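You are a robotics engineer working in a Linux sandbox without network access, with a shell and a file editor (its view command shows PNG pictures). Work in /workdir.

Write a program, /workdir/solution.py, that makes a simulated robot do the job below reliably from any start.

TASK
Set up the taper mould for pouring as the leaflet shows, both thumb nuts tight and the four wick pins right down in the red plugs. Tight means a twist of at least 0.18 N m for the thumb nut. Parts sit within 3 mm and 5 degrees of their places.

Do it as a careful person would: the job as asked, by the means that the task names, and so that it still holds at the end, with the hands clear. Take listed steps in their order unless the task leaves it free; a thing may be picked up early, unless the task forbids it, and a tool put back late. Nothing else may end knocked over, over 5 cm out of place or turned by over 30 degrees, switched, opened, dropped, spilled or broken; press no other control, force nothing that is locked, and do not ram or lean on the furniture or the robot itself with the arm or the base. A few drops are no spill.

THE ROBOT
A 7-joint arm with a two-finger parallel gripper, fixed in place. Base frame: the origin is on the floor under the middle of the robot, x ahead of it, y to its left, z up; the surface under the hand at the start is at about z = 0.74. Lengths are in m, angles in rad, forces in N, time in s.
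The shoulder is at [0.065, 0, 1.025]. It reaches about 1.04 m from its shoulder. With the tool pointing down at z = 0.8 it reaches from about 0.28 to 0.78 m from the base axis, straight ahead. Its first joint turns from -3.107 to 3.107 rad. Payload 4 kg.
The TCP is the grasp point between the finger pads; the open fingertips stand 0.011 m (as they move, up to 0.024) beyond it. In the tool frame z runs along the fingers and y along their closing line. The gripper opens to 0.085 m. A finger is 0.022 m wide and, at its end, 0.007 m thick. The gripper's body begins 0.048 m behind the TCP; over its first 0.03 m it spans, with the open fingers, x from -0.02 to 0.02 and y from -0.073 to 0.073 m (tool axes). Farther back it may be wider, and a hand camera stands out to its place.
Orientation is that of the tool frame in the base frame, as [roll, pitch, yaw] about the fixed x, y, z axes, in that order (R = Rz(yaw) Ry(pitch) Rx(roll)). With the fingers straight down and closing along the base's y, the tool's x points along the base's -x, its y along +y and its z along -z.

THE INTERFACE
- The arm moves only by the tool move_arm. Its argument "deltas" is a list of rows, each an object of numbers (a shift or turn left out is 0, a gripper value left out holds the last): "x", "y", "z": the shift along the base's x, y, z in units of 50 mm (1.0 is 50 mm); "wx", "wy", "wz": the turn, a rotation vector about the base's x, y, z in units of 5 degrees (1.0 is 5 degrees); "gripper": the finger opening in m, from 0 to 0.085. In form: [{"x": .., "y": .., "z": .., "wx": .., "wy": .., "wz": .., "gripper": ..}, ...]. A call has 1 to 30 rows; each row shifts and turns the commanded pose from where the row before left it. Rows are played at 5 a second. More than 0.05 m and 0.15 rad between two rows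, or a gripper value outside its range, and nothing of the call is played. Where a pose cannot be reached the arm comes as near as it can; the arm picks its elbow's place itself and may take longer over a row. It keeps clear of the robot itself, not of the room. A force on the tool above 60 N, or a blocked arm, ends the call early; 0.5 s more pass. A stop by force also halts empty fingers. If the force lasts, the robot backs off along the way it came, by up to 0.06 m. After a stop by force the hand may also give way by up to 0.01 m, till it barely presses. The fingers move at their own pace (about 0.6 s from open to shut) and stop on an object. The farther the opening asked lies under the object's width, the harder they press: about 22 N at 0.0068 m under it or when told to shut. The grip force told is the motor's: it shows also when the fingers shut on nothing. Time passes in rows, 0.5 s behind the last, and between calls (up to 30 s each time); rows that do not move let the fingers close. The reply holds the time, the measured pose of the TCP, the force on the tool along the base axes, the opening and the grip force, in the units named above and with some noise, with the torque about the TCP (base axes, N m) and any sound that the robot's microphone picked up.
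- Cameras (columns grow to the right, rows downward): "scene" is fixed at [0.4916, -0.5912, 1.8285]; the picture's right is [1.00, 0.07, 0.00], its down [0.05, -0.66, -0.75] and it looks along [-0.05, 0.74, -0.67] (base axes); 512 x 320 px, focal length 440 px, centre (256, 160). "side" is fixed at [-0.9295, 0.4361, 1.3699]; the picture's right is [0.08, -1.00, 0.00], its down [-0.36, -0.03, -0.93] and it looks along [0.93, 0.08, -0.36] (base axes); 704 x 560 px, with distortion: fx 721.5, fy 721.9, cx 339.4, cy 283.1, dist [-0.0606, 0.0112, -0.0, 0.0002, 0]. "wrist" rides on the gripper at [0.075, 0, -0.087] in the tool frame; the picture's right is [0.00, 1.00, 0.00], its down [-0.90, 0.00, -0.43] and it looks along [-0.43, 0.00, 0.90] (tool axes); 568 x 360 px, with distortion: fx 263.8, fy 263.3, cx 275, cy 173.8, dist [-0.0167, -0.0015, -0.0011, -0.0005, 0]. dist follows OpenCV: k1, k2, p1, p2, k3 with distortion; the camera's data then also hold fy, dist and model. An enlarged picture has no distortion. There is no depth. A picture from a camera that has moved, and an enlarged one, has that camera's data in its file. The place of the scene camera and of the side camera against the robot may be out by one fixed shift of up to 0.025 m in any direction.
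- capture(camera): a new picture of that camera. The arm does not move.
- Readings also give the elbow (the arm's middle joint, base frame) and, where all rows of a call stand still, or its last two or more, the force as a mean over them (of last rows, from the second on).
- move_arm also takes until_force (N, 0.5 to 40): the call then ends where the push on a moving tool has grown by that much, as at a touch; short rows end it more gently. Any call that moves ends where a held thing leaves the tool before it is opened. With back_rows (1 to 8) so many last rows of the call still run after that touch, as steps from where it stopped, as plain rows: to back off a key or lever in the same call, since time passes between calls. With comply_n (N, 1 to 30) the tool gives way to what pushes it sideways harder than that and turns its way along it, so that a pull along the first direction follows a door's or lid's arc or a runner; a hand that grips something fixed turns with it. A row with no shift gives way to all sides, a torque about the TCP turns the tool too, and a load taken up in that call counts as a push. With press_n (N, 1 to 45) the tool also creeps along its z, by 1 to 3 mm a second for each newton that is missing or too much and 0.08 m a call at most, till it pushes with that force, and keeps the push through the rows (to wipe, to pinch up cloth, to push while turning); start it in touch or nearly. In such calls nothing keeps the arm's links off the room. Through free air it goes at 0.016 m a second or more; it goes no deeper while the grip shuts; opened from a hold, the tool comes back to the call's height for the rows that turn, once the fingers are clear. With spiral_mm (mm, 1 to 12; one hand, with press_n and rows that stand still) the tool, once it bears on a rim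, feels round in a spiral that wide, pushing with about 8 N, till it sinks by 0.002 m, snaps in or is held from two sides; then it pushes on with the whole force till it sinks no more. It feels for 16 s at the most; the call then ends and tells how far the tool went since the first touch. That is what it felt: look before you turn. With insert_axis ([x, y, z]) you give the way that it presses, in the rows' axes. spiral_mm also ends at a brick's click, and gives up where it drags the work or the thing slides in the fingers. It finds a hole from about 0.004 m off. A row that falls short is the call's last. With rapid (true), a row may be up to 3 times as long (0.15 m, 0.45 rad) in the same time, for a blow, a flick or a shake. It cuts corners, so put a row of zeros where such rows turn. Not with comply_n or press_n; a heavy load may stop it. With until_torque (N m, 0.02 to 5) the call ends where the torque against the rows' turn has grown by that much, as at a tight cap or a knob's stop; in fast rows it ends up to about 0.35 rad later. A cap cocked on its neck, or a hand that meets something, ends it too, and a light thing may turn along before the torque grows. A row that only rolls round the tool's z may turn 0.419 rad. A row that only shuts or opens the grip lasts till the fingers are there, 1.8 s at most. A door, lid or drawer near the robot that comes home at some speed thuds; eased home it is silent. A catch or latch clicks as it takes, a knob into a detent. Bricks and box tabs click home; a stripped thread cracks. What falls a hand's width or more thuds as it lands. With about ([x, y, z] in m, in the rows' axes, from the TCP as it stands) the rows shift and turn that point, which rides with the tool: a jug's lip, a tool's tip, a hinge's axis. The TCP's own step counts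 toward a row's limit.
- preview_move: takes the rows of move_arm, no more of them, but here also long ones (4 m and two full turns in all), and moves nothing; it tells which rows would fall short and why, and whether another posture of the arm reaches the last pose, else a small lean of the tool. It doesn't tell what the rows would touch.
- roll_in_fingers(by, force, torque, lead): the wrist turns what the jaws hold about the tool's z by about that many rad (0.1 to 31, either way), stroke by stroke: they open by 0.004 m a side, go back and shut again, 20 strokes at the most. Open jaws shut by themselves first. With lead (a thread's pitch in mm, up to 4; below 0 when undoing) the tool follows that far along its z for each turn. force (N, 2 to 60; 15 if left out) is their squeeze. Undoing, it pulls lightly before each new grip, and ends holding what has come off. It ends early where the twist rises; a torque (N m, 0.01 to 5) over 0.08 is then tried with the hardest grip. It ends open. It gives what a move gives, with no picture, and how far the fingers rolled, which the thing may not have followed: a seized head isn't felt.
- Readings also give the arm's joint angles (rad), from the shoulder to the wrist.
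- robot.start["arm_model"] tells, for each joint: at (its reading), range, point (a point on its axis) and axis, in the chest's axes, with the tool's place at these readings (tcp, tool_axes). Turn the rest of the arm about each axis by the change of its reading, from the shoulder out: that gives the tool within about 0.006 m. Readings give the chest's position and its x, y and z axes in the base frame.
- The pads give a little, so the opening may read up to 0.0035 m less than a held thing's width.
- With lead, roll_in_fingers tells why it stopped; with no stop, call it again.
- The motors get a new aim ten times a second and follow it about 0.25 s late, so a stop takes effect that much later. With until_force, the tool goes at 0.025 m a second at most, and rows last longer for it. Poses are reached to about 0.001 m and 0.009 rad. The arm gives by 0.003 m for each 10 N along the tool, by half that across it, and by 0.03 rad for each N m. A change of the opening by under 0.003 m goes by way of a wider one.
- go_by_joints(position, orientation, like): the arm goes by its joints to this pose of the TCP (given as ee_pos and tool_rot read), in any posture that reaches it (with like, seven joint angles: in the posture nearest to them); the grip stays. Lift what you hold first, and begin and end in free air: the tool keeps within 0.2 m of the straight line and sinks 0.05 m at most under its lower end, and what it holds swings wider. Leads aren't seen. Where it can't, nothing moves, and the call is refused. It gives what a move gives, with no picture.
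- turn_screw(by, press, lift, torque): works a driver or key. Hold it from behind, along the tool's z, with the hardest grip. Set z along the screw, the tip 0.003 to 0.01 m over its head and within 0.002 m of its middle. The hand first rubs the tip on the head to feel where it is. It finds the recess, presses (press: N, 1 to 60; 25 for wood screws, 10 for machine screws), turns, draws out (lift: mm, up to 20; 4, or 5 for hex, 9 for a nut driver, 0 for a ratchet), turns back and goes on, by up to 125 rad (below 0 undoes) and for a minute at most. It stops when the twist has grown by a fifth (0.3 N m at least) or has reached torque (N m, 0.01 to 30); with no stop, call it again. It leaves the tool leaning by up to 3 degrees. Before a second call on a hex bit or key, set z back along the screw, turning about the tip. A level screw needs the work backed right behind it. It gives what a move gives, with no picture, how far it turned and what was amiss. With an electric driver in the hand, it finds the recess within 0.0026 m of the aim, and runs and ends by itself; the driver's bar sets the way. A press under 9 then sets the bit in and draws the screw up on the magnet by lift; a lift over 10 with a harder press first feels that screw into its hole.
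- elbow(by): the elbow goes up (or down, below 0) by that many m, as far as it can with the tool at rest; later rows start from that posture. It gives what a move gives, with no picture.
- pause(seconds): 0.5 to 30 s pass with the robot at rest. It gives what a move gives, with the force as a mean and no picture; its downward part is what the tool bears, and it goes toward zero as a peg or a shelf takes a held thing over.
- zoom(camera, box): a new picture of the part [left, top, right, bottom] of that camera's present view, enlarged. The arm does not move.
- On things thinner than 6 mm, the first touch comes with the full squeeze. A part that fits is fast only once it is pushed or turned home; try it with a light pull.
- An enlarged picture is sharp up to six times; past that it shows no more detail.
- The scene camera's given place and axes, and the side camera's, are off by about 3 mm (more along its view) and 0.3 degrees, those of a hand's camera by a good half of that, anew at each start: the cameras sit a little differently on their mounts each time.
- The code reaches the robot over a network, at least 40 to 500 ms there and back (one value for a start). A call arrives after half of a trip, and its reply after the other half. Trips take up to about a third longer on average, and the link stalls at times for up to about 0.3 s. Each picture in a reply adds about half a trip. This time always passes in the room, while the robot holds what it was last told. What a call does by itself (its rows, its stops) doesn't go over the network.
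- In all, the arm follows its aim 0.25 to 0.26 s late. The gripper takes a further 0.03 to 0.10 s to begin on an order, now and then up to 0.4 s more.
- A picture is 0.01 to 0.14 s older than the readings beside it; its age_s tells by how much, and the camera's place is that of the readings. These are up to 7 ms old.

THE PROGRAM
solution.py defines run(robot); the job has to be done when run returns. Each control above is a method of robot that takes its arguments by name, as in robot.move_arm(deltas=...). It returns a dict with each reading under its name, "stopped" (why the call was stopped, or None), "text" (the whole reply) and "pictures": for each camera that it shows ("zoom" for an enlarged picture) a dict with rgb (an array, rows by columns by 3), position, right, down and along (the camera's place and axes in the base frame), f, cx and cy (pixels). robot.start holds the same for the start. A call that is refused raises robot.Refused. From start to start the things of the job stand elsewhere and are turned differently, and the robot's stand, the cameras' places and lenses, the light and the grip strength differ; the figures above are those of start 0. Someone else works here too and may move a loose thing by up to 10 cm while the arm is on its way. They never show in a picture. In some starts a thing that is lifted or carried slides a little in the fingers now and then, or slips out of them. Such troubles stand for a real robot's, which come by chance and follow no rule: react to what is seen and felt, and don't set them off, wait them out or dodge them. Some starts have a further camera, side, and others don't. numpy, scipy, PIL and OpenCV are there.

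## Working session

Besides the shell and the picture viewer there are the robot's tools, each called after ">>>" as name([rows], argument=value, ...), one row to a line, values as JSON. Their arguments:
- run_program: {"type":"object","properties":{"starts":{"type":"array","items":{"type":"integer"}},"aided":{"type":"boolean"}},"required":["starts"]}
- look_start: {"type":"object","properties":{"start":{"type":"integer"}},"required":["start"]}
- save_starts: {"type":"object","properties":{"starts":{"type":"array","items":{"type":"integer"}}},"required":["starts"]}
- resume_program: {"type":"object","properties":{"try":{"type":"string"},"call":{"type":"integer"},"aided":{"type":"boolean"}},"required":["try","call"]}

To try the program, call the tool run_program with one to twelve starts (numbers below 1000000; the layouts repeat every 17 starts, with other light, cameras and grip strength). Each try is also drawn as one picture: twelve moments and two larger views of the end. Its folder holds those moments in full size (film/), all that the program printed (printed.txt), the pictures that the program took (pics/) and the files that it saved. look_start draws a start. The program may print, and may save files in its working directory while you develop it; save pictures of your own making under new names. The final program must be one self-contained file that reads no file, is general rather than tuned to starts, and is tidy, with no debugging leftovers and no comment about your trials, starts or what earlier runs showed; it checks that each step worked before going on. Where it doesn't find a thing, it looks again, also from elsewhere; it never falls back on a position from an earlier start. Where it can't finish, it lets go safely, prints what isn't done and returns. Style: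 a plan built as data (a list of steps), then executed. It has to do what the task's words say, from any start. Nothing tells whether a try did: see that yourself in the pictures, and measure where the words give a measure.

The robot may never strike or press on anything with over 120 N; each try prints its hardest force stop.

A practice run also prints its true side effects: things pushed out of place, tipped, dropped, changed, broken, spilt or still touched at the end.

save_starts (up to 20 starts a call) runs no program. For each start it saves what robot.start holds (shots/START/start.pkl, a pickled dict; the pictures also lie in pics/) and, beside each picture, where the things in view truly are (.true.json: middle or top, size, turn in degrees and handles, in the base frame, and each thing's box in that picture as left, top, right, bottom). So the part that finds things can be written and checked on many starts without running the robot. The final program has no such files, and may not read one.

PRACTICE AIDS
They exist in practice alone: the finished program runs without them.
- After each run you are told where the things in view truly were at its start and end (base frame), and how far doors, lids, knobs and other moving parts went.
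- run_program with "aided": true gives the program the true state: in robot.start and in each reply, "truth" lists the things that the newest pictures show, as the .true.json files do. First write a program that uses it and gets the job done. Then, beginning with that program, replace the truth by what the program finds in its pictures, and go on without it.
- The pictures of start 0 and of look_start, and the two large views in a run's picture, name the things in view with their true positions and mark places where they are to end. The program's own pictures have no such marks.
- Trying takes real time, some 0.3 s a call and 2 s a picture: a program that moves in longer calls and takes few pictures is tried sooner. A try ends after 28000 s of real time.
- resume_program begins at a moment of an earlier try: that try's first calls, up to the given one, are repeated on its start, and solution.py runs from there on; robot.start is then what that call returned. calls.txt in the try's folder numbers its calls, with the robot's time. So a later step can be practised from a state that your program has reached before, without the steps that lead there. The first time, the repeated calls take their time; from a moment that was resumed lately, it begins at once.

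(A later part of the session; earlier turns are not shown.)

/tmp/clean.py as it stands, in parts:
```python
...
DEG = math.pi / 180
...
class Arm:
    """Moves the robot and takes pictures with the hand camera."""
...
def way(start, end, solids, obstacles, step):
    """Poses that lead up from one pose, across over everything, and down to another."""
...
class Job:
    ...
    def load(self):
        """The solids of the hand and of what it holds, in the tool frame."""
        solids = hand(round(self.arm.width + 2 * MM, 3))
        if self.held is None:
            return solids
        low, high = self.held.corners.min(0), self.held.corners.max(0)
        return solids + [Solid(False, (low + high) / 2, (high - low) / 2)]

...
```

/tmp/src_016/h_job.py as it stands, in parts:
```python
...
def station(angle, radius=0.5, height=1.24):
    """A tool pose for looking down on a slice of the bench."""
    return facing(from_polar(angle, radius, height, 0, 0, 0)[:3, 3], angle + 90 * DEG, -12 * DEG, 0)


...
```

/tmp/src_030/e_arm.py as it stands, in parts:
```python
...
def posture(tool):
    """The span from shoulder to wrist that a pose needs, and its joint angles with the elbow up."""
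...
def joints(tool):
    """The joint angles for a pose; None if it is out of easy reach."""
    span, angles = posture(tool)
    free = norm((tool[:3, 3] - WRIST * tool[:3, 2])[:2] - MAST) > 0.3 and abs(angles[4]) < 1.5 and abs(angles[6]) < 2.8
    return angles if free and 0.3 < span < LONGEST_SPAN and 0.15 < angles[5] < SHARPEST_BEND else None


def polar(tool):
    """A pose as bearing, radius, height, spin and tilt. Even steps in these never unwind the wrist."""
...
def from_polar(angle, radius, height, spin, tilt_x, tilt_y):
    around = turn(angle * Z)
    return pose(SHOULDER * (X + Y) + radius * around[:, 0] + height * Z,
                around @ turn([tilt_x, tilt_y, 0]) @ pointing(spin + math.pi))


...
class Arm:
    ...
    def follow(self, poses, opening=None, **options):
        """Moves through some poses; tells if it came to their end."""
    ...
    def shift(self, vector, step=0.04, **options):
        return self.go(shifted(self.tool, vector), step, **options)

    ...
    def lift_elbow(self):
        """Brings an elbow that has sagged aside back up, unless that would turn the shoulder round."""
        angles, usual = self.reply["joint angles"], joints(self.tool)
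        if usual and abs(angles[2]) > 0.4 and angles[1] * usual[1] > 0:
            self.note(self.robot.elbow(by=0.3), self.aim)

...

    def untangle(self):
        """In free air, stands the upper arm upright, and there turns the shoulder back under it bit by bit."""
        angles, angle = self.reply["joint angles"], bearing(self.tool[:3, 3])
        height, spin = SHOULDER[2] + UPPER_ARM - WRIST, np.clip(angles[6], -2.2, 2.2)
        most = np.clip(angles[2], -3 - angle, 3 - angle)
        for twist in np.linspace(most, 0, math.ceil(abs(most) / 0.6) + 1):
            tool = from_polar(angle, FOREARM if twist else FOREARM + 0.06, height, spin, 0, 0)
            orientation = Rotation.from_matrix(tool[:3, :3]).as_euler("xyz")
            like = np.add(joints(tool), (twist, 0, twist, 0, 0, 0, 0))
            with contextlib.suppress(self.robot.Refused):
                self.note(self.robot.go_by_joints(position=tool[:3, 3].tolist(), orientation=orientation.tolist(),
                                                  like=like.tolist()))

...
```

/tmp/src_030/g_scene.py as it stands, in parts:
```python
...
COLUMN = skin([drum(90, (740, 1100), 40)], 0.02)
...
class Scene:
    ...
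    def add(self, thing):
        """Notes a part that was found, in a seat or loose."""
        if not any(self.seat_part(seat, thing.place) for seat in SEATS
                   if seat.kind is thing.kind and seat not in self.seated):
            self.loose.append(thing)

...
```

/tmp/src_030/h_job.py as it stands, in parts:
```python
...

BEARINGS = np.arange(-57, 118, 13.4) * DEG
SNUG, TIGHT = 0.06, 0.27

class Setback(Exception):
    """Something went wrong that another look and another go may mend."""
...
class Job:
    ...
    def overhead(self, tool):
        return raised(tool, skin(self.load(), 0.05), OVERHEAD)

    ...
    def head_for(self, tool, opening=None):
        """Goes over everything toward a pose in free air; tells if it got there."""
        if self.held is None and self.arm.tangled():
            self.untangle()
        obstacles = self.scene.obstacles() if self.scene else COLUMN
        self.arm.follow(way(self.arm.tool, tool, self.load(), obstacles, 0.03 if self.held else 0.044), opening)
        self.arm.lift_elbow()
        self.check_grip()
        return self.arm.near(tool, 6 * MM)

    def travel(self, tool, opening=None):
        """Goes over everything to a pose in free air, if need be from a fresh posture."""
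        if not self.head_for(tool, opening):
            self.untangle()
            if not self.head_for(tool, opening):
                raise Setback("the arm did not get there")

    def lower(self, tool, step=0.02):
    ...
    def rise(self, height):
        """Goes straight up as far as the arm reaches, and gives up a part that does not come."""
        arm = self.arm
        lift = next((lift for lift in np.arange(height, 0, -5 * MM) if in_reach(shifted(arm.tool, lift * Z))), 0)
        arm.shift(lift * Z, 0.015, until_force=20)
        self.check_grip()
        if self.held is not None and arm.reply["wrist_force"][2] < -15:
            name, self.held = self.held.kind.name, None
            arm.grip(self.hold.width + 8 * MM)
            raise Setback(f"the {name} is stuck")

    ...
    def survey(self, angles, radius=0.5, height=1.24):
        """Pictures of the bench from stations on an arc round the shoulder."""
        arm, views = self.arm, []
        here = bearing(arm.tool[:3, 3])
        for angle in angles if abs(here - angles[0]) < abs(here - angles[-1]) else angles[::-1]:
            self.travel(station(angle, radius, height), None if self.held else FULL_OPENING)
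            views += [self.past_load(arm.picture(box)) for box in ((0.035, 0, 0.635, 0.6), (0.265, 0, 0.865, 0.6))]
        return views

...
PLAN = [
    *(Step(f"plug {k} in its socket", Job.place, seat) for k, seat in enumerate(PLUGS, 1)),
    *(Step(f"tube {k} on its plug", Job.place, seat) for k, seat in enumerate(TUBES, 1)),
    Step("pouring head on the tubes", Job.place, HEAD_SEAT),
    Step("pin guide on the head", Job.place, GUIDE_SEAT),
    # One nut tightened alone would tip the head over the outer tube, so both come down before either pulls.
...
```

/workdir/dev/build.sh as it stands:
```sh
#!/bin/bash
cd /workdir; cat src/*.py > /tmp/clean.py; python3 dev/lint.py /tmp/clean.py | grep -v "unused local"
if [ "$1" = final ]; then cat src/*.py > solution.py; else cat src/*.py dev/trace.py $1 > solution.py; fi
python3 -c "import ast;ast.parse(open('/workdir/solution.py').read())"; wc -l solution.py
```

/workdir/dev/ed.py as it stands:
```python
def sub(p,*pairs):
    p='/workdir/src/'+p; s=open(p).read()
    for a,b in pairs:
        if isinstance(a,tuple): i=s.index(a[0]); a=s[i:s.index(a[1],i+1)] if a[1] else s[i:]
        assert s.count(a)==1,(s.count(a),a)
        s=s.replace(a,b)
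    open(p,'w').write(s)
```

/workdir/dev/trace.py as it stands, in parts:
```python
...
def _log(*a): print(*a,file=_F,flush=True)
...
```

```bash
cd /workdir; cat runs/035_start164/trace.txt | cut -c1-260 | head -150; python3 - <<'E'
import pickle,glob,re,numpy as np
for f in sorted(glob.glob('shots/*/start.pkl'),key=lambda s:int(s.split('/')[1])):
    s=pickle.load(open(f,'rb')); p=np.array(s['ee_pos'])
    print(f.split('/')[1],p.round(3),round(np.degrees(np.arctan2(p[1],p[0]-0.06))),round(np.hypot(p[1],p[0]-0.06),2),np.round(s['joint angles'],2),np.round(s['tool_rot'],2),np.round(s['elbow'],2))
E
```

```text
      joints [16.5  1.8 -1.3 15.3  0.2 14.4 13.7] elbow [0.0589, 0.0738, 1.437] aim None 
   #1 t1 move[3]  p [  -9.9  376.0 1095.6] F [-0.4  1.3 -0.2] w85.2 j2 0.2 j3 -0.1 j7 1.4 
      joints [16.4  1.7 -1.3 15.1  0.2 14.6 13.7] elbow [0.06, 0.0696, 1.4414] aim [ -10.2  376.3 1137.5] row 1 (row 1: the arm would meet the robot's body; short by 0.017 m and 0.0 rad)
A: elbow down
   #2 t2 elbo[0] {'by': -0.05} p [  -9.9  376.0 1095.2] F [ 0.4  0.3 -0.6] w85.2 j2 0.2 j3 -0.1 j7 1.4 
      joints [16.4  1.7 -1.3 15.1  0.2 14.6 13.7] elbow [0.0613, 0.0706, 1.4367] aim None row 1
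clock: 2.2
ee_pos: [-0.0099, 0.376, 1.0952]
tool_rot: [3.141, 0.0, -3.142]
wrist_force: [0.4, 0.3, -0.6]
moment: [0.0, -0.01, -0.01]
gripper_width: 0.0852
grip_force: 0.0
joint angles: [1.644, 0.173, -0.131, 1.511, 0.023, 1.459, 1.367]
elbow: [0.0613, 0.0706, 1.4367]
out of reach, approached as far as the arm can: row 1
chest position: [0.0002, -0.0003, 1.0249]
chest axes: [[1.0, 0.0, 0.0], [0.0, 1.0, 0.0], [0.0, 0.0, 1.0]]
   #3 t3 move[3]  p [ -10.1  376.2 1096.6] F [ 0.3  0.0 -0.9] w85.2 j2 0.2 j3 -0.1 j7 1.4 
      joints [16.4  1.7 -1.3 15.1  0.2 14.6 13.7] elbow [0.057, 0.0721, 1.4405] aim [  -9.9  376.0 1135.2] row 1 (row 1: the arm would meet the robot's body; short by 0.019 m and 0.0 rad)
   #4 t5 move[30]  p [ -10.9  375.8 1096.3] F [ 0.6 -0.1  0.0] w85.2 j2 0.2 j3 -0.1 j7 1.4 
      joints [16.5  1.7 -1.3 15.1  0.2 14.6 13.5] elbow [0.057, 0.0721, 1.4405] aim [-217.7  419.4 1139.3] row 3 (row 3: the arm would meet the robot's body; short by 0.006 m and 0.087 rad)
station 117 False
   #5 t7 move[30]  p [ -11.5  376.7 1096.4] F [ 0.7  0.1  0.3] w85.2 j2 0.2 j3 -0.1 j7 1.3 
      joints [16.5  1.8 -1.3 15.1  0.2 14.6 13.5] elbow [0.059, 0.0696, 1.4403] aim [-112.9  472.4 1139.3] row 3 (row 3: the arm would meet the robot's body; short by 0.005 m and 0.105 rad)
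station 104 False
   #6 t8 move[30]  p [ -10.9  377.9 1097.4] F [ 0.9  0.6  0.3] w85.2 j2 0.2 j3 -0.1 j7 1.3 
      joints [16.5  1.8 -1.3 15.0  0.2 14.7 13.2] elbow [0.0614, 0.0742, 1.439] aim [    1.2   499.6  1139.3] row 3 (row 3: the arm would meet the robot's body; short by 0.004 m and 0.105 rad)
station 90 False
   #7 t10 move[30]  p [ -10.9  377.8 1097.5] F [-1.1  0.2  0.5] w85.2 j2 0.2 j3 -0.1 j7 1.3 
      joints [16.5  1.8 -1.3 15.0  0.2 14.7 13.2] elbow [0.0614, 0.0742, 1.439] aim [  118.6   499.6  1139.3] row 3 (row 3: the arm would meet the robot's body; short by 0.007 m and 0.122 rad)
station 77 False
   #8 t17 move[30]  p [  222.3   471.4  1137.6] F [-0.3 -0.5  0.6] w85.2 j2 0.5 j3 0.6 j7 -1.5 
      joints [ 16.4   5.2   5.9   9.5  -0.8  17.5 -14.7] elbow [0.0508, 0.2108, 1.388] aim [  222.4   471.6  1137.8] 
   #9 t18 move[4]  p [  232.2   472.2  1139.4] F [ 0.1  1.1  0.7] w85.2 j2 0.5 j3 0.6 j7 -1.6 
      joints [ 16.3   5.3   6.1   9.3  -0.9  17.6 -15.6] elbow [0.0568, 0.2183, 1.3865] aim [  232.8   472.4  1139.3] 
   #10 t20 elbo[0] {'by': 0.3} p [  232.5   472.2  1139.5] F [-0.1  0.9  0.6] w85.2 j2 0.5 j3 0.3 j7 -1.7 
      joints [ 15.0   5.1   3.4   9.2   0.4  17.6 -16.5] elbow [0.0805, 0.2051, 1.3918] aim [  232.5   472.3  1139.4] row 1
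station 64 True
   #11 t23 move[8]  p [  338.3   418.9  1139.5] F [-0.5 -0.5 -0.6] w85.2 j2 0.5 j3 0.4 j7 -1.6 
      joints [ 13.0   5.1   4.0   9.2   0.1  17.6 -16.4] elbow [0.1231, 0.2025, 1.39] aim [  337.6   419.5  1139.3] 
station 50 True
   #12 t26 move[8]  p [  232.0   472.2  1138.9] F [ 0.0  0.0 -0.3] w85.2 j2 0.5 j3 0.3 j7 -1.7 
      joints [ 15.0   5.1   3.2   9.2   0.6  17.6 -16.7] elbow [0.0802, 0.2082, 1.3894] aim [  232.8   472.4  1139.3] 
station 0.5 64 True
   #13 t28 move[8]  p [  118.6   499.6  1139.2] F [-0.1 -0.2  0.1] w85.2 j2 0.5 j3 0.2 j7 -1.7 
      joints [ 16.9   5.1   2.4   9.2   0.9  17.6 -16.9] elbow [0.0389, 0.2039, 1.392] aim [  118.6   499.6  1139.3] 
station 0.5 77 True
   #14 t31 move[8]  p [    2.5   501.5  1139.6] F [-0.1  0.4 -0.3] w85.2 j2 0.5 j3 -0.2 j7 -1.8 
      joints [ 17.0   5.2  -2.4   8.9   3.2  17.9 -18.4] elbow [0.0377, 0.2092, 1.391] aim [    1.2   499.6  1139.3] 
station 0.5 90 True
   #15 t32 move[8]  p [    2.5   502.0  1140.0] F [ 0.1 -0.5  0.2] w85.2 j2 0.5 j3 -0.2 j7 -1.8 stopped in row 3: the arm was blocked (arm near the robot's body); the commanded pose is now the measured one
      joints [ 17.0   5.2  -2.4   8.9   3.2  18.0 -18.4] elbow [0.0377, 0.2092, 1.391] aim [-112.9  472.4 1139.3] 
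station 0.5 104 False
   #16 t35 move[11]  p [-216.8  420.0 1138.8] F [ 0.9  0.7  0.4] w85.2 j2 0.7 j3 -1.1 j7 -2.1 
      joints [ 18.5   6.9 -11.2   8.9   8.2  19.6 -21.2] elbow [-0.0038, 0.2556, 1.3512] aim [-217.7  419.4 1139.3] 
   #17 t37 elbo[0] {'by': 0.3} p [-216.8  420.0 1138.9] F [-0.4 -0.4 -0.6] w85.2 j2 0.7 j3 -1.1 j7 -2.1 
      joints [ 18.5   6.9 -11.2   8.9   8.2  19.6 -21.2] elbow [-0.0038, 0.2556, 1.3512] aim [-217.3  419.7 1139.1] row 1
station 0.5 117 True
   #18 t39 move[8]  p [-114.5  472.1 1139.8] F [ 0.4  0.5 -0.1] w85.2 j2 0.7 j3 -1.0 j7 -2.1 
      joints [ 16.6   6.5  -9.9   8.8   7.4  19.3 -20.8] elbow [0.0476, 0.2514, 1.3656] aim [-112.9  472.4 1139.3] 
   #19 t41 elbo[0] {'by': 0.3} p [-114.6  471.9 1139.9] F [ 0.3 -0.5  0.1] w85.2 j2 0.6 j3 -0.7 j7 -2.0 
      joints [ 17.3   5.9  -7.3   8.9   5.9  18.7 -20.0] elbow [0.0352, 0.2326, 1.3753] aim [-113.7  472.2 1139.6] row 1
station 0.5 104 True
   #20 t44 move[8]  p [    1.2   499.7  1140.2] F [ 0.0 -0.2 -0.5] w85.2 j2 0.6 j3 -0.7 j7 -2.0 
      joints [ 15.2   5.8  -6.6   8.9   5.4  18.5 -19.7] elbow [0.0767, 0.2239, 1.3794] aim [    1.2   499.6  1139.3] 
   #21 t45 elbo[0] {'by': 0.3} p [    1.0   499.6  1140.4] F [-0.2  0.4 -0.4] w85.2 j2 0.6 j3 -0.5 j7 -1.9 
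      joints [ 15.7   5.6  -5.4   8.9   4.7  18.3 -19.3] elbow [0.0687, 0.2162, 1.3817] aim [    1.2   499.7  1139.8] row 1
station 0.5 90 True
   #22 t48 move[8]  p [  119.3   499.6  1138.2] F [ 0.4 -0.3 -0.4] w85.2 j2 0.5 j3 -0.5 j7 -1.9 
      joints [ 13.6   5.4  -4.6   9.0   4.3  18.1 -19.1] elbow [0.1102, 0.2082, 1.3876] aim [  118.6   499.6  1139.3] 
   #23 t49 elbo[0] {'by': 0.3} p [  118.8   499.9  1138.9] F [-0.2  0.7 -0.1] w85.2 j2 0.5 j3 -0.2 j7 -1.8 
      joints [ 14.7   5.2  -2.2   9.0   3.1  17.9 -18.3] elbow [0.0878, 0.2036, 1.3903] aim [  119.0   499.6  1138.8] row 1
station 0.5 77 True
   #24 t52 move[8]  p [  232.9   472.0  1137.5] F [ 0.2 -0.4  0.2] w85.2 j2 0.5 j3 -0.1 j7 -1.8 
      joints [ 12.8   5.1  -1.4   9.1   2.7  17.8 -18.1] elbow [0.1234, 0.1967, 1.3925] aim [  232.8   472.4  1139.3] 
station 0.5 64 True
   #25 t55 move[8]  p [  146.9   414.4  1140.1] F [ 0.1  0.4  0.1] w85.2 j2 0.3 j3 -0.2 j7 -1.9 
      joints [ 13.7   3.1  -2.0  12.2   2.6  16.9 -18.9] elbow [0.0886, 0.1245, 1.4255] aim [  147.4   414.5  1139.3] 
station 0.42 64 True
   #26 t57 move[8]  p [   49.5   423.5  1138.6] F [-0.6  0.0  0.8] w85.2 j2 0.3 j3 -0.3 j7 -1.9 
      joints [ 15.4   3.2  -3.0  12.2   2.9  16.9 -19.1] elbow [0.072, 0.1262, 1.4238] aim [   48.9   423.5  1139.3] 
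station 0.42 77 True
   #27 t60 move[8]  p [ -48.1  409.5 1139.2] F [-0.2  0.3  0.4] w85.2 j2 0.4 j3 -0.7 j7 -2.0 
      joints [ 15.4   3.7  -6.9  12.1   4.2  17.3 -20.2] elbow [0.0734, 0.148, 1.4201] aim [ -48.9  409.4 1139.3] 
   #28 t62 elbo[0] {'by': 0.3} p [ -48.1  409.5 1139.2] F [ 0.4 -0.5  0.5] w85.2 j2 0.4 j3 -0.7 j7 -2.0 
      joints [ 15.4   3.7  -6.9  12.1   4.2  17.3 -20.2] elbow [0.0734, 0.148, 1.4201] aim [ -48.5  409.4 1139.3] row 1
station 0.42 90 True
   #29 t65 move[8]  p [-141.3  373.1 1140.6] F [ 0.0 -0.2 -0.6] w85.2 j2 0.5 j3 -1.2 j7 -2.2 
      joints [ 15.6   5.1 -11.8  12.0   6.4  18.4 -22.2] elbow [0.0731, 0.2027, 1.3981] aim [-140.8  373.0 1139.3] 
   #30 t66 elbo[0] {'by': 0.3} p [-141.3  373.1 1140.6] F [ 0.2  0.0  0.9] w85.2 j2 0.5 j3 -1.2 j7 -2.2 
      joints [ 15.6   5.1 -11.8  12.0   6.4  18.4 -22.2] elbow [0.0731, 0.2027, 1.3981] aim [-141.1  373.0 1140.0] row 1
station 0.42 104 True
   #31 t70 move[8]  p [-222.6  316.4 1138.8] F [-0.2  0.5  0.1] w85.2 j2 0.7 j3 -1.5 j7 -2.4 
      joints [ 17.5   6.8 -15.3  12.0   8.5  19.9 -24.0] elbow [0.0264, 0.2554, 1.3584] aim [-221.8  316.3 1139.3] 
   #32 t71 elbo[0] {'by': 0.3} p [-222.6  316.4 1138.9] F [ 0.8 -0.3  0.6] w85.2 j2 0.7 j3 -1.5 j7 -2.4 
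      joints [ 17.5   6.8 -15.3  12.0   8.5  19.9 -24.0] elbow [0.0264, 0.2554, 1.3584] aim [-222.2  316.4 1139.1] row 1
station 0.42 117 True
   #33 t72 move[7] {'until_force': 20} p [-222.7  316.4 1157.2] F [ 0.0 -0.2  0.4] w85.2 j2 0.7 j3 -1.6 j7 -2.4 
      joints [ 17.7   6.8 -15.5  11.4   8.8  20.5 -23.9] elbow [0.0186, 0.2556, 1.3547] aim [-222.6  316.4 1218.9] row 2 (row 2: the arm would meet the robot's body; short by 0.008 m and 0.0 rad)
   #34 t74 move[2]  p [-222.7  316.4 1157.0] F [ 0.5 -0.9  0.0] w85.2 j2 0.7 j3 -1.6 j7 -2.4 
      joints [ 17.7   6.8 -15.5  11.4   8.8  20.5 -23.9] elbow [0.0186, 0.2556, 1.3547] aim [-222.7  316.4 1157.2] 
Traceback (most recent call last):
  File "solution.py", line 2199, in run
    try: _run(_Proxy(robot))
         ~~~~^^^^^^^^^^^^^^^
  File "solution.py", line 2092, in run
    work(job, done)
    ~~~~^^^^^^^^^^^
  File "solution.py", line 2217, in work
    for b in [*BEARINGS[-5:],*BEARINGS[::-1][1:5]]: _log('station',r,round(b/DEG),j.head_for(station(b+7*DEG*(r!=0.5),r,h)))
                                                                                  ~~~~~~~~~~^^^^^^^^^^^^^^^^^^^^^^^^^^^^^^^
  File "solution.py", line 1544, in head_for
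    self.untangle()
    ~~~~~~~~~~~~~^^
  File "solution.py", line 1534, in untangle
    self.arm.untangle()
    ~~~~~~~~~~~~~~~~~^^
  File "solution.py", line 962, in untangle
    like = np.add(joints(tool), (twist, 0, twist, 0, 0, 0, 0))
TypeError: unsupported operand type(s) for +: 'NoneType' and 'float'

0 [0.083 0.452 1.062] 87 0.45 [ 1.48  0.35 -0.05  1.38  0.02  1.41  1.61] [ 3.14  0.   -3.14] [0.08 0.14 1.42]
1 [0.31  0.325 1.089] 52 0.41 [ 0.91  0.24 -0.01  1.45  0.    1.46  2.23] [3.14 0.   3.14] [0.13 0.07 1.43]
2 [0.487 0.028 1.049] 4 0.43 [-0.67  0.55 -1.22  1.48  0.52  1.47  2.59] [3.14 0.   3.14] [ 0.23 -0.14  1.38]
3 [ 0.458 -0.047  1.102] -7 0.4 [ 0.83  0.56  1.63  1.47 -0.56  1.68 -2.4 ] [-3.14  0.   -3.14] [0.22 0.16 1.38]
4 [0.49  0.096 1.036] 13 0.44 [-0.46  0.56 -1.13  1.46  0.5   1.44  2.46] [-3.14  0.   -3.14] [ 0.25 -0.1   1.38]
5 [0.417 0.194 1.09 ] 29 0.41 [ 0.01  0.29 -0.66  1.44  0.18  1.47  2.47] [3.14 0.   3.14] [ 0.18 -0.01  1.43]
6 [0.27  0.262 1.118] 51 0.34 [ 0.87  0.05 -0.02  1.58  0.    1.51  2.25] [3.14 0.   3.14] [0.08 0.01 1.45]
7 [0.107 0.425 1.064] 84 0.43 [ 1.43  0.28 -0.04  1.46  0.01  1.4   1.68] [-3.14  0.   -3.14] [0.08 0.12 1.43]
8 [0.462 0.286 1.027] 35 0.49 [ 0.45  0.48 -0.27  1.32  0.13  1.36  2.42] [ 3.14  0.   -3.14] [0.24 0.08 1.4 ]
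9 [0.335 0.315 1.051] 49 0.42 [ 0.86  0.27  0.01  1.53 -0.    1.35  2.3 ] [-3.14  0.   -3.14] [0.14 0.08 1.43]
10 [ 0.48  -0.256  1.042] -31 0.49 [-0.18  0.48  0.62  1.31 -0.28  1.43 -2.36] [-3.14  0.   -3.14] [ 0.26 -0.04  1.4 ]
11 [0.319 0.331 1.038] 52 0.42 [ 0.89  0.28 -0.01  1.55  0.    1.31  2.23] [ 3.14  0.   -3.14] [0.13 0.09 1.43]
12 [0.436 0.014 1.048] 2 0.38 [ 2.17 -0.71  1.4   1.69  0.7   1.59  2.34] [ 3.14  0.   -3.14] [ 0.23 -0.22  1.35]
13 [0.513 0.03  1.011] 4 0.45 [-0.61  0.65 -1.19  1.48  0.6   1.42  2.54] [-3.14  0.    3.14] [ 0.26 -0.15  1.36]
14 [-0.071  0.426  1.077] 107 0.45 [ 1.56  0.36 -0.46  1.35  0.16  1.46  1.13] [3.14 0.   3.14] [0.07 0.15 1.42]
15 [0.437 0.058 1.088] 9 0.38 [ 2.28 -0.61  1.46  1.57  0.61  1.64  2.34] [3.14 0.   3.14] [ 0.23 -0.17  1.37]
16 [ 0.488 -0.097  1.078] -13 0.44 [ 0.6   0.63  1.53  1.42 -0.64  1.67 -2.29] [-3.14 -0.   -3.14] [0.28 0.13 1.36]
17 [0.432 0.33  1.051] 42 0.5 [0.72 0.46 0.   1.25 0.   1.44 2.42] [3.14 0.   3.14] [0.2  0.12 1.4 ]
18 [0.422 0.072 1.119] 11 0.37 [-0.76  0.45 -1.48  1.46  0.45  1.63  2.46] [-3.14  0.    3.14] [ 0.18 -0.13  1.41]
22 [0.393 0.183 1.11 ] 29 0.38 [-0.01  0.21 -0.65  1.46  0.13  1.51  2.51] [-3.14  0.    3.14] [ 0.14 -0.01  1.43]
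32 [0.41  0.207 1.082] 31 0.41 [ 0.07  0.29 -0.63  1.46  0.17  1.45  2.44] [-3.14  0.    3.14] [0.18 0.   1.43]
34 [0.101 0.411 1.086] 84 0.41 [ 1.42  0.25 -0.06  1.44  0.02  1.45  1.66] [ 3.14  0.   -3.14] [0.08 0.1  1.43]
35 [0.428 0.168 1.084] 25 0.4 [ 0.03  0.26 -0.54  1.47  0.14  1.45  2.58] [-3.14  0.   -3.14] [ 0.17 -0.    1.43]
39 [0.167 0.428 1.054] 76 0.44 [ 1.32  0.32 -0.01  1.44  0.    1.38  1.82] [-3.14  0.    3.14] [0.1  0.13 1.42]
49 [0.295 0.353 1.073] 56 0.42 [ 0.98  0.27 -0.    1.45  0.    1.42  2.16] [-3.14  0.    3.14] [0.13 0.09 1.43]
164 [-0.01   0.376  1.088] 101 0.38 [ 1.65  0.18 -0.13  1.53  0.02  1.44  1.37] [ 3.14  0.   -3.14] [0.06 0.07 1.44]
1000 [0.246 0.285 1.118] 57 0.34 [0.99 0.06 0.   1.56 0.   1.52 2.15] [3.14 0.   3.14] [0.08 0.02 1.45]
1001 [ 0.436 -0.146  1.057] -21 0.4 [ 0.19  0.26  0.75  1.58 -0.18  1.37 -2.57] [ 3.14  0.   -3.14] [0.18 0.02 1.43]
1002 [0.478 0.226 1.026] 28 0.48 [ 0.2   0.46 -0.47  1.38  0.21  1.35  2.47] [-3.14  0.    3.14] [0.24 0.03 1.4 ]
1003 [0.151 0.344 1.095] 75 0.36 [ 1.3   0.11 -0.01  1.59  0.    1.45  1.83] [ 3.14  0.   -3.14] [0.08 0.04 1.44]
```

```bash
cd /workdir; python3 - <<'E'
import sys; sys.path.insert(0,'dev')
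from ed import sub
sub('e_arm.py',("like = np.add(joints(tool), (twist","like = np.add(posture(tool)[1], (twist"))
sub('h_job.py',
("""BEARINGS = np.arange(-57, 118, 13.4) * DEG
""","""BEARINGS, ROOMY_BEARING = np.arange(-57, 118, 13.4) * DEG, 50 * DEG
"""),
('''    def untangle(self):
        """Goes high up, and takes a fresh posture there."""
        self.rise(0.08)
''','''    def cross(self, tool, opening=None):
        obstacles = self.scene.obstacles() if self.scene else COLUMN
        self.arm.follow(way(self.arm.tool, tool, self.load(), obstacles, 0.03 if self.held else 0.044), opening)

    def free_elbow(self):
        """Swings the arm out from beside the robot's head, where the elbow has no room to rise."""
        angle, *rest = polar(self.arm.tool)
        if angle > ROOMY_BEARING:
            self.cross(self.overhead(from_polar(ROOMY_BEARING, *rest)))

    def untangle(self):
        """Goes high up, and takes a fresh posture there."""
        self.rise(0.08)
        self.free_elbow()
'''),
('''        obstacles = self.scene.obstacles() if self.scene else COLUMN
        self.arm.follow(way(self.arm.tool, tool, self.load(), obstacles, 0.03 if self.held else 0.044), opening)
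        self.arm.lift_elbow()
''','''        self.cross(tool, opening)
        self.arm.lift_elbow()
'''),
('''    def travel(self, tool, opening=None):
        """Goes over everything to a pose in free air, if need be from a fresh posture."""
        if not self.head_for(tool, opening):
            self.untangle()
            if not self.head_for(tool, opening):
                raise Setback("the arm did not get there")
''','''    def strive_for(self, tool, opening=None):
        """Heads for a pose, if need be once more from a fresh posture; tells if it got there."""
        if self.head_for(tool, opening):
            return True
        self.untangle()
        return self.head_for(tool, opening)

    def travel(self, tool, opening=None):
        if not self.strive_for(tool, opening):
            raise Setback("the arm did not get there")
'''),
("            self.travel(station(angle, radius, height), None if","            self.strive_for(station(angle, radius, height), None if"),
("""        arm = self.arm
        arm.shift(max(0, 1.14 - arm.tool[2, 3]) * Z)
""","""        arm = self.arm
        self.free_elbow()
        arm.shift(max(0, 1.14 - arm.tool[2, 3]) * Z)
"""))
E
grep -n "COLUMN" src/*.py; sed -n 1,80p src/g_scene.py
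```

```text
src/g_scene.py:27:COLUMN = skin([drum(90, (740, 1100), 40)], 0.02)
src/g_scene.py:110:        points = [COLUMN, self.fixtures, *(self.shunned if but else []), *(thing.skin for thing in self.things(*but))]
src/h_job.py:45:        obstacles = self.scene.obstacles() if self.scene else COLUMN
# ---------------------------------------------------------------------------------------------------
# What is known of the bench
# ---------------------------------------------------------------------------------------------------


class Seat(namedtuple("Seat", "kind x entry foot home")):
    """Where a part goes along the base, in mm, and how high its foot stands: when it first meets what
    holds it, when it is let go, and when it is home."""

    @property
    def depth(self):
        return (self.entry - self.foot) * MM


PLUGS = [Seat(PLUG, x, 18, 12, 12) for x in SOCKETS]
TUBES = [Seat(TUBE, x, 36, 26, 26) for x in SOCKETS]
HEAD_SEAT, GUIDE_SEAT = Seat(HEAD, 0, 154, 110, 110), Seat(GUIDE, 0, 154, 134, 134)
NUTS = [Seat(NUT, x, 154, 147.5, 142) for x in STUDS]
PINS = [Seat(PIN, x, 142, 33, 26.5) for x in SOCKETS]
SEATS = [*PLUGS, *TUBES, HEAD_SEAT, GUIDE_SEAT, *NUTS, *PINS]

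MOVABLE = (HEAD, GUIDE, PLUG, NUT, TUBE, PIN)
UPRIGHT, LEANING, LYING, INVERTED = (turn(degrees * DEG * Y) for degrees in (0, 62, 90, 180))
WORKSPACE = ((0.35, 0.2), 0.75)
LEAFLET_SCREEN = [block(218, (-6, 315), (-2, 14))]
WALL = skin([block(900, (200, 200), (0, 600))], 0.025)
COLUMN = skin([drum(90, (740, 1100), 40)], 0.02)


@dataclass(eq=False)
class Thing:
    kind: Kind
    place: np.ndarray

    @property
    def middle(self):
        return carry(self.place, self.kind.middle)

    @property
    def corners(self):
        return carry(self.place, self.kind.corners)

    @property
    def skin(self):
        return carry(self.place, self.kind.skin)

    def gap(self, other):
        return distance(self.kind.solids, carry(inverse(self.place), other.skin)).min()


def level(place):
    return pose((*place[:2, 3], BENCH), turn(math.atan2(place[1, 0], place[0, 0]) * Z))


def straightened(kind, place):
    """The pose turned about a thing's middle till it stands straight."""
    return turned(place, swing(place[:3, 2], np.sign(place[2, 2]) * Z), carry(place, kind.middle))


def locate(thing, views, reach):
    """Fits a thing anew, taking it as level, and as on the bench or in its rack, where it nearly is."""
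    kind = thing.kind
    place, _ = fit(kind, thing.place, views, leeway(4, 2, 1.5, 3), reach)
    standing = max(abs(place[2, 2]), abs(thing.place[2, 2])) > math.cos(4 * DEG)
    if standing:
        place = straightened(kind, place)
    gap = carry(place, kind.skin)[:, 2].min() - BENCH - (standing and kind is PIN) * RACK_FLOOR * MM
    grounded = gap < 3.5 * MM
    spread = leeway(2, 0.01 if grounded else 1, 0.02 if standing else 0.3, 1)
    return fit(kind, shifted(place, -gap * grounded * Z), views, spread, 1.5 * MM)[0]


class Scene:
    """The base, the parts that sit in it, the parts that lie loose, and what else is in the way."""

    def __init__(self, base, views):
        self.base = Thing(BASE, base)
        self.seated, self.loose = {}, []
        self.outline = Chart(views, *WORKSPACE).bench_under(self.base.middle)
        leaflets = Chart(views, *WORKSPACE, self.outline).find(LEAFLET, 1)
```

```bash
cd /workdir; python3 - <<'E'
import sys; sys.path.insert(0,'dev')
from ed import sub
sub('h_job.py',("""        self.free_elbow()
        arm.shift(max(0, 1.14 - arm.tool[2, 3]) * Z)
""","""        arm.shift(max(0, 1.14 - arm.tool[2, 3]) * Z)
        self.free_elbow()
"""))
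E
cat > dev/exp5.py <<'E'


# ---- experiment ----
_nt=Arm.note
def _note(a,r,aim=None):
    _log('      joints',np.array(r['joint angles'])*10,'elbow',r.get('elbow'),r.get('out of reach, approached as far as the arm can','')); return _nt(a,r,aim)
Arm.note=_note
def work(j,done):
    a=j.arm
    a.shift(max(0, 1.14 - a.tool[2, 3]) * Z); j.free_elbow()
    out=[]
    for b in BEARINGS[::-1][:4]: out.append((0.5,round(b/DEG),j.head_for(station(b,0.5,1.24)))); _log(out[-1])
    for r,h in ((0.5,1.24),(0.42,1.24),(0.58,1.2)):
        for b in [*BEARINGS[-4:],*BEARINGS[::-1][1:4]]: out.append((r,round(b/DEG),j.strive_for(station(b+7*DEG*(r!=0.5),r,h)))); _log(out[-1])
    print([o for o in out if not o[2]])
    done.update(PLAN); raise TimeoutError
E
dev/build.sh dev/exp5.py
```

```text
2235 solution.py
```

>>> run_program(starts=[164,14,1003,7], aided=true)

```text
start 164: the program ran to its end; ended at 178 s after 153 calls; force stops 0; side effects: none; picture: runs/036_start164/film.png
truly, at the start (base frame, m): mould base middle [0.217, 0.504, 0.817], turned 44.0 degrees; tip plug middle [0.031, 0.807, 0.752], turned 116.0 degrees; tip plug middle [-0.087, 0.674, 0.752], turned 77.0 degrees; tip plug middle [0.054, 0.586, 0.752], turned -28.0 degrees; tip plug middle [0.111, 0.557, 0.752], turned -168.0 degrees; mould tube middle [0.235, 0.634, 0.785], turned 91.0 degrees; mould tube middle [0.058, 0.689, 0.785], turned -156.0 degrees; mould tube middle [0.397, 0.507, 0.785], turned -14.0 degrees; mould tube middle [-0.024, 0.757, 0.785], turned -27.0 degrees; pouring head middle [0.172, 0.801, 0.752], turned -43.0 degrees; pin guide middle [0.568, 0.402, 0.756], turned -45.0 degrees; wick pin middle [0.452, 0.4, 0.812], turned -44.0 degrees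; wick pin middle [0.487, 0.365, 0.812], turned -44.0 degrees; wick pin middle [0.521, 0.33, 0.812], turned -44.0 degrees; wick pin middle [0.556, 0.295, 0.812], turned -44.0 degrees; thumb nut middle [0.315, 0.365, 0.747], turned -17.0 degrees
truly, at the end (base frame, m): mould base middle [0.217, 0.504, 0.817], turned 44.0 degrees; tip plug middle [0.031, 0.807, 0.752], turned 116.0 degrees; tip plug middle [-0.087, 0.674, 0.752], turned 77.0 degrees; tip plug middle [0.054, 0.586, 0.752], turned -28.0 degrees; tip plug middle [0.111, 0.557, 0.752], turned -168.0 degrees; mould tube middle [0.235, 0.634, 0.785], turned 91.0 degrees; mould tube middle [0.058, 0.689, 0.785], turned -156.0 degrees; mould tube middle [0.397, 0.507, 0.785], turned -14.0 degrees; mould tube middle [-0.024, 0.757, 0.785], turned -27.0 degrees; pouring head middle [0.172, 0.801, 0.752], turned -43.0 degrees; pin guide middle [0.568, 0.402, 0.756], turned -45.0 degrees; wick pin middle [0.452, 0.4, 0.812], turned -44.0 degrees; wick pin middle [0.487, 0.365, 0.812], turned -44.0 degrees; wick pin middle [0.521, 0.33, 0.812], turned -44.0 degrees; wick pin middle [0.556, 0.295, 0.812], turned -44.0 degrees; thumb nut middle [0.315, 0.365, 0.747], turned -17.0 degrees
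[(0.5, 117, np.False_), (0.5, 104, np.False_), (0.5, 90, np.False_), (0.5, 77, np.False_), (0.5, 77, np.False_), (0.5, 90, np.False_), (0.5, 104, np.False_), (0.5, 117, np.False_), (0.5, 104, np.False_), (0.5, 90, np.False_), (0.5, 77, np.False_), (0.42, 77, np.False_), (0.42, 90, np.False_), (0.42, 104, np.False_), (0.42, 117, np.False_), (0.42, 104, np.False_), (0.42, 90, np.False_), (0.42, 77, np.False_), (0.58, 77, np.False_), (0.58, 90, np.False_), (0.58, 104, np.False_), (0.58, 117, np.False_), (0.58, 104, np.False_), (0.58, 90, np.False_), (0.58, 77, np.False_)]
TIME CAP
calls 111 real 170 cpu 2

start 14: the program ran to its end; ended at 109 s after 51 calls; force stops 0; side effects: none; picture: runs/036_start14/film.png
truly, at the start (base frame, m): mould base middle [0.32, 0.371, 0.817], turned -136.0 degrees; tip plug middle [0.051, 0.829, 0.752], turned -7.0 degrees; tip plug middle [0.049, 0.623, 0.752], turned -66.0 degrees; tip plug middle [0.124, 0.549, 0.752], turned 77.0 degrees; tip plug middle [0.218, 0.527, 0.752], turned -131.0 degrees; mould tube middle [0.016, 0.582, 0.785], turned -48.0 degrees; mould tube middle [0.319, 0.568, 0.785], turned 56.0 degrees; mould tube middle [0.151, 0.738, 0.795], turned -156.0 degrees; mould tube middle [0.104, 0.656, 0.785], turned 122.0 degrees; pouring head middle [0.207, 0.766, 0.752], turned -43.0 degrees; pin guide middle [0.657, 0.317, 0.756], turned -46.0 degrees; wick pin middle [0.514, 0.336, 0.812], turned -46.0 degrees; wick pin middle [0.548, 0.3, 0.812], turned -46.0 degrees; wick pin middle [0.58, 0.263, 0.812], turned -46.0 degrees; wick pin middle [0.615, 0.227, 0.812], turned -46.0 degrees; thumb nut middle [0.427, 0.207, 0.747], turned -72.0 degrees
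truly, at the end (base frame, m): mould base middle [0.32, 0.371, 0.817], turned -136.0 degrees; tip plug middle [0.051, 0.829, 0.752], turned -7.0 degrees; tip plug middle [0.049, 0.623, 0.752], turned -66.0 degrees; tip plug middle [0.124, 0.549, 0.752], turned 77.0 degrees; tip plug middle [0.218, 0.527, 0.752], turned -131.0 degrees; mould tube middle [0.016, 0.582, 0.785], turned -48.0 degrees; mould tube middle [0.319, 0.568, 0.785], turned 56.0 degrees; mould tube middle [0.151, 0.738, 0.795], turned -156.0 degrees; mould tube middle [0.104, 0.656, 0.785], turned 122.0 degrees; pouring head middle [0.207, 0.766, 0.752], turned -43.0 degrees; pin guide middle [0.657, 0.317, 0.756], turned -46.0 degrees; wick pin middle [0.514, 0.336, 0.812], turned -46.0 degrees; wick pin middle [0.548, 0.3, 0.812], turned -46.0 degrees; wick pin middle [0.58, 0.263, 0.812], turned -46.0 degrees; wick pin middle [0.615, 0.227, 0.812], turned -46.0 degrees; thumb nut middle [0.427, 0.207, 0.747], turned -72.0 degrees
[]
TIME CAP
calls 51 real 87 cpu 1

start 1003: the program ran to its end; ended at 110 s after 53 calls; force stops 0; side effects: none; picture: runs/036_start1003/film.png
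truly, at the start (base frame, m): mould base middle [0.357, 0.356, 0.817], turned -153.0 degrees; tip plug middle [0.009, 0.647, 0.752], turned -180.0 degrees; tip plug middle [0.129, 0.548, 0.752], turned -19.0 degrees; tip plug middle [0.306, 0.462, 0.752], turned 130.0 degrees; tip plug middle [0.144, 0.383, 0.752], turned 47.0 degrees; mould tube middle [0.105, 0.61, 0.785], turned 169.0 degrees; mould tube middle [0.273, 0.606, 0.795], turned -19.0 degrees; mould tube middle [0.013, 0.492, 0.785], turned 99.0 degrees; mould tube middle [0.354, 0.572, 0.785], turned -52.0 degrees; pouring head middle [0.265, 0.803, 0.752], turned 116.0 degrees; pin guide middle [0.7, 0.291, 0.756], turned -45.0 degrees; wick pin middle [0.605, 0.262, 0.812], turned -48.0 degrees; wick pin middle [0.638, 0.225, 0.812], turned -48.0 degrees; wick pin middle [0.669, 0.188, 0.812], turned -48.0 degrees; wick pin middle [0.703, 0.151, 0.812], turned -48.0 degrees; thumb nut middle [0.541, 0.347, 0.747], turned 99.0 degrees
truly, at the end (base frame, m): mould base middle [0.357, 0.356, 0.817], turned -153.0 degrees; tip plug middle [0.009, 0.647, 0.752], turned -180.0 degrees; tip plug middle [0.129, 0.548, 0.752], turned -19.0 degrees; tip plug middle [0.306, 0.462, 0.752], turned 130.0 degrees; tip plug middle [0.144, 0.383, 0.752], turned 47.0 degrees; mould tube middle [0.105, 0.61, 0.785], turned 169.0 degrees; mould tube middle [0.273, 0.606, 0.795], turned -19.0 degrees; mould tube middle [0.013, 0.492, 0.785], turned 99.0 degrees; mould tube middle [0.354, 0.572, 0.785], turned -52.0 degrees; pouring head middle [0.265, 0.803, 0.752], turned 116.0 degrees; pin guide middle [0.7, 0.291, 0.756], turned -45.0 degrees; wick pin middle [0.605, 0.262, 0.812], turned -48.0 degrees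; wick pin middle [0.638, 0.225, 0.812], turned -48.0 degrees; wick pin middle [0.669, 0.188, 0.812], turned -48.0 degrees; wick pin middle [0.703, 0.151, 0.812], turned -48.0 degrees; thumb nut middle [0.541, 0.347, 0.747], turned 99.0 degrees
[]
TIME CAP
calls 53 real 89 cpu 1

start 7: the program ran to its end; ended at 128 s after 61 calls; force stops 0; side effects: none; picture: runs/036_start7/film.png
truly, at the start (base frame, m): mould base middle [0.487, 0.417, 0.817], turned -45.0 degrees; tip plug middle [0.074, 0.575, 0.752], turned 14.0 degrees; tip plug middle [0.13, 0.381, 0.752], turned -60.0 degrees; tip plug middle [0.238, 0.351, 0.752], turned -52.0 degrees; tip plug middle [0.283, 0.277, 0.752], turned -123.0 degrees; mould tube middle [0.376, 0.401, 0.785], turned -52.0 degrees; mould tube middle [0.299, 0.339, 0.785], turned 12.0 degrees; mould tube middle [0.425, 0.314, 0.785], turned -72.0 degrees; mould tube middle [0.284, 0.461, 0.785], turned -81.0 degrees; pouring head middle [0.338, 0.765, 0.752], turned 91.0 degrees; pin guide middle [0.737, 0.242, 0.756], turned -46.0 degrees; wick pin middle [0.605, 0.245, 0.812], turned -43.0 degrees; wick pin middle [0.641, 0.211, 0.812], turned -43.0 degrees; wick pin middle [0.675, 0.176, 0.812], turned -43.0 degrees; wick pin middle [0.712, 0.142, 0.812], turned -43.0 degrees; thumb nut middle [0.479, 0.261, 0.747], turned -57.0 degrees
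truly, at the end (base frame, m): mould base middle [0.487, 0.417, 0.817], turned -45.0 degrees; tip plug middle [0.074, 0.575, 0.752], turned 14.0 degrees; tip plug middle [0.13, 0.381, 0.752], turned -60.0 degrees; tip plug middle [0.238, 0.351, 0.752], turned -52.0 degrees; tip plug middle [0.283, 0.277, 0.752], turned -123.0 degrees; mould tube middle [0.376, 0.401, 0.785], turned -52.0 degrees; mould tube middle [0.299, 0.339, 0.785], turned 12.0 degrees; mould tube middle [0.425, 0.314, 0.785], turned -72.0 degrees; mould tube middle [0.284, 0.461, 0.785], turned -81.0 degrees; pouring head middle [0.338, 0.765, 0.752], turned 91.0 degrees; pin guide middle [0.737, 0.242, 0.756], turned -46.0 degrees; wick pin middle [0.605, 0.245, 0.812], turned -43.0 degrees; wick pin middle [0.641, 0.211, 0.812], turned -43.0 degrees; wick pin middle [0.675, 0.176, 0.812], turned -43.0 degrees; wick pin middle [0.712, 0.142, 0.812], turned -43.0 degrees; thumb nut middle [0.479, 0.261, 0.747], turned -57.0 degrees
[]
TIME CAP
calls 61 real 99 cpu 1
```

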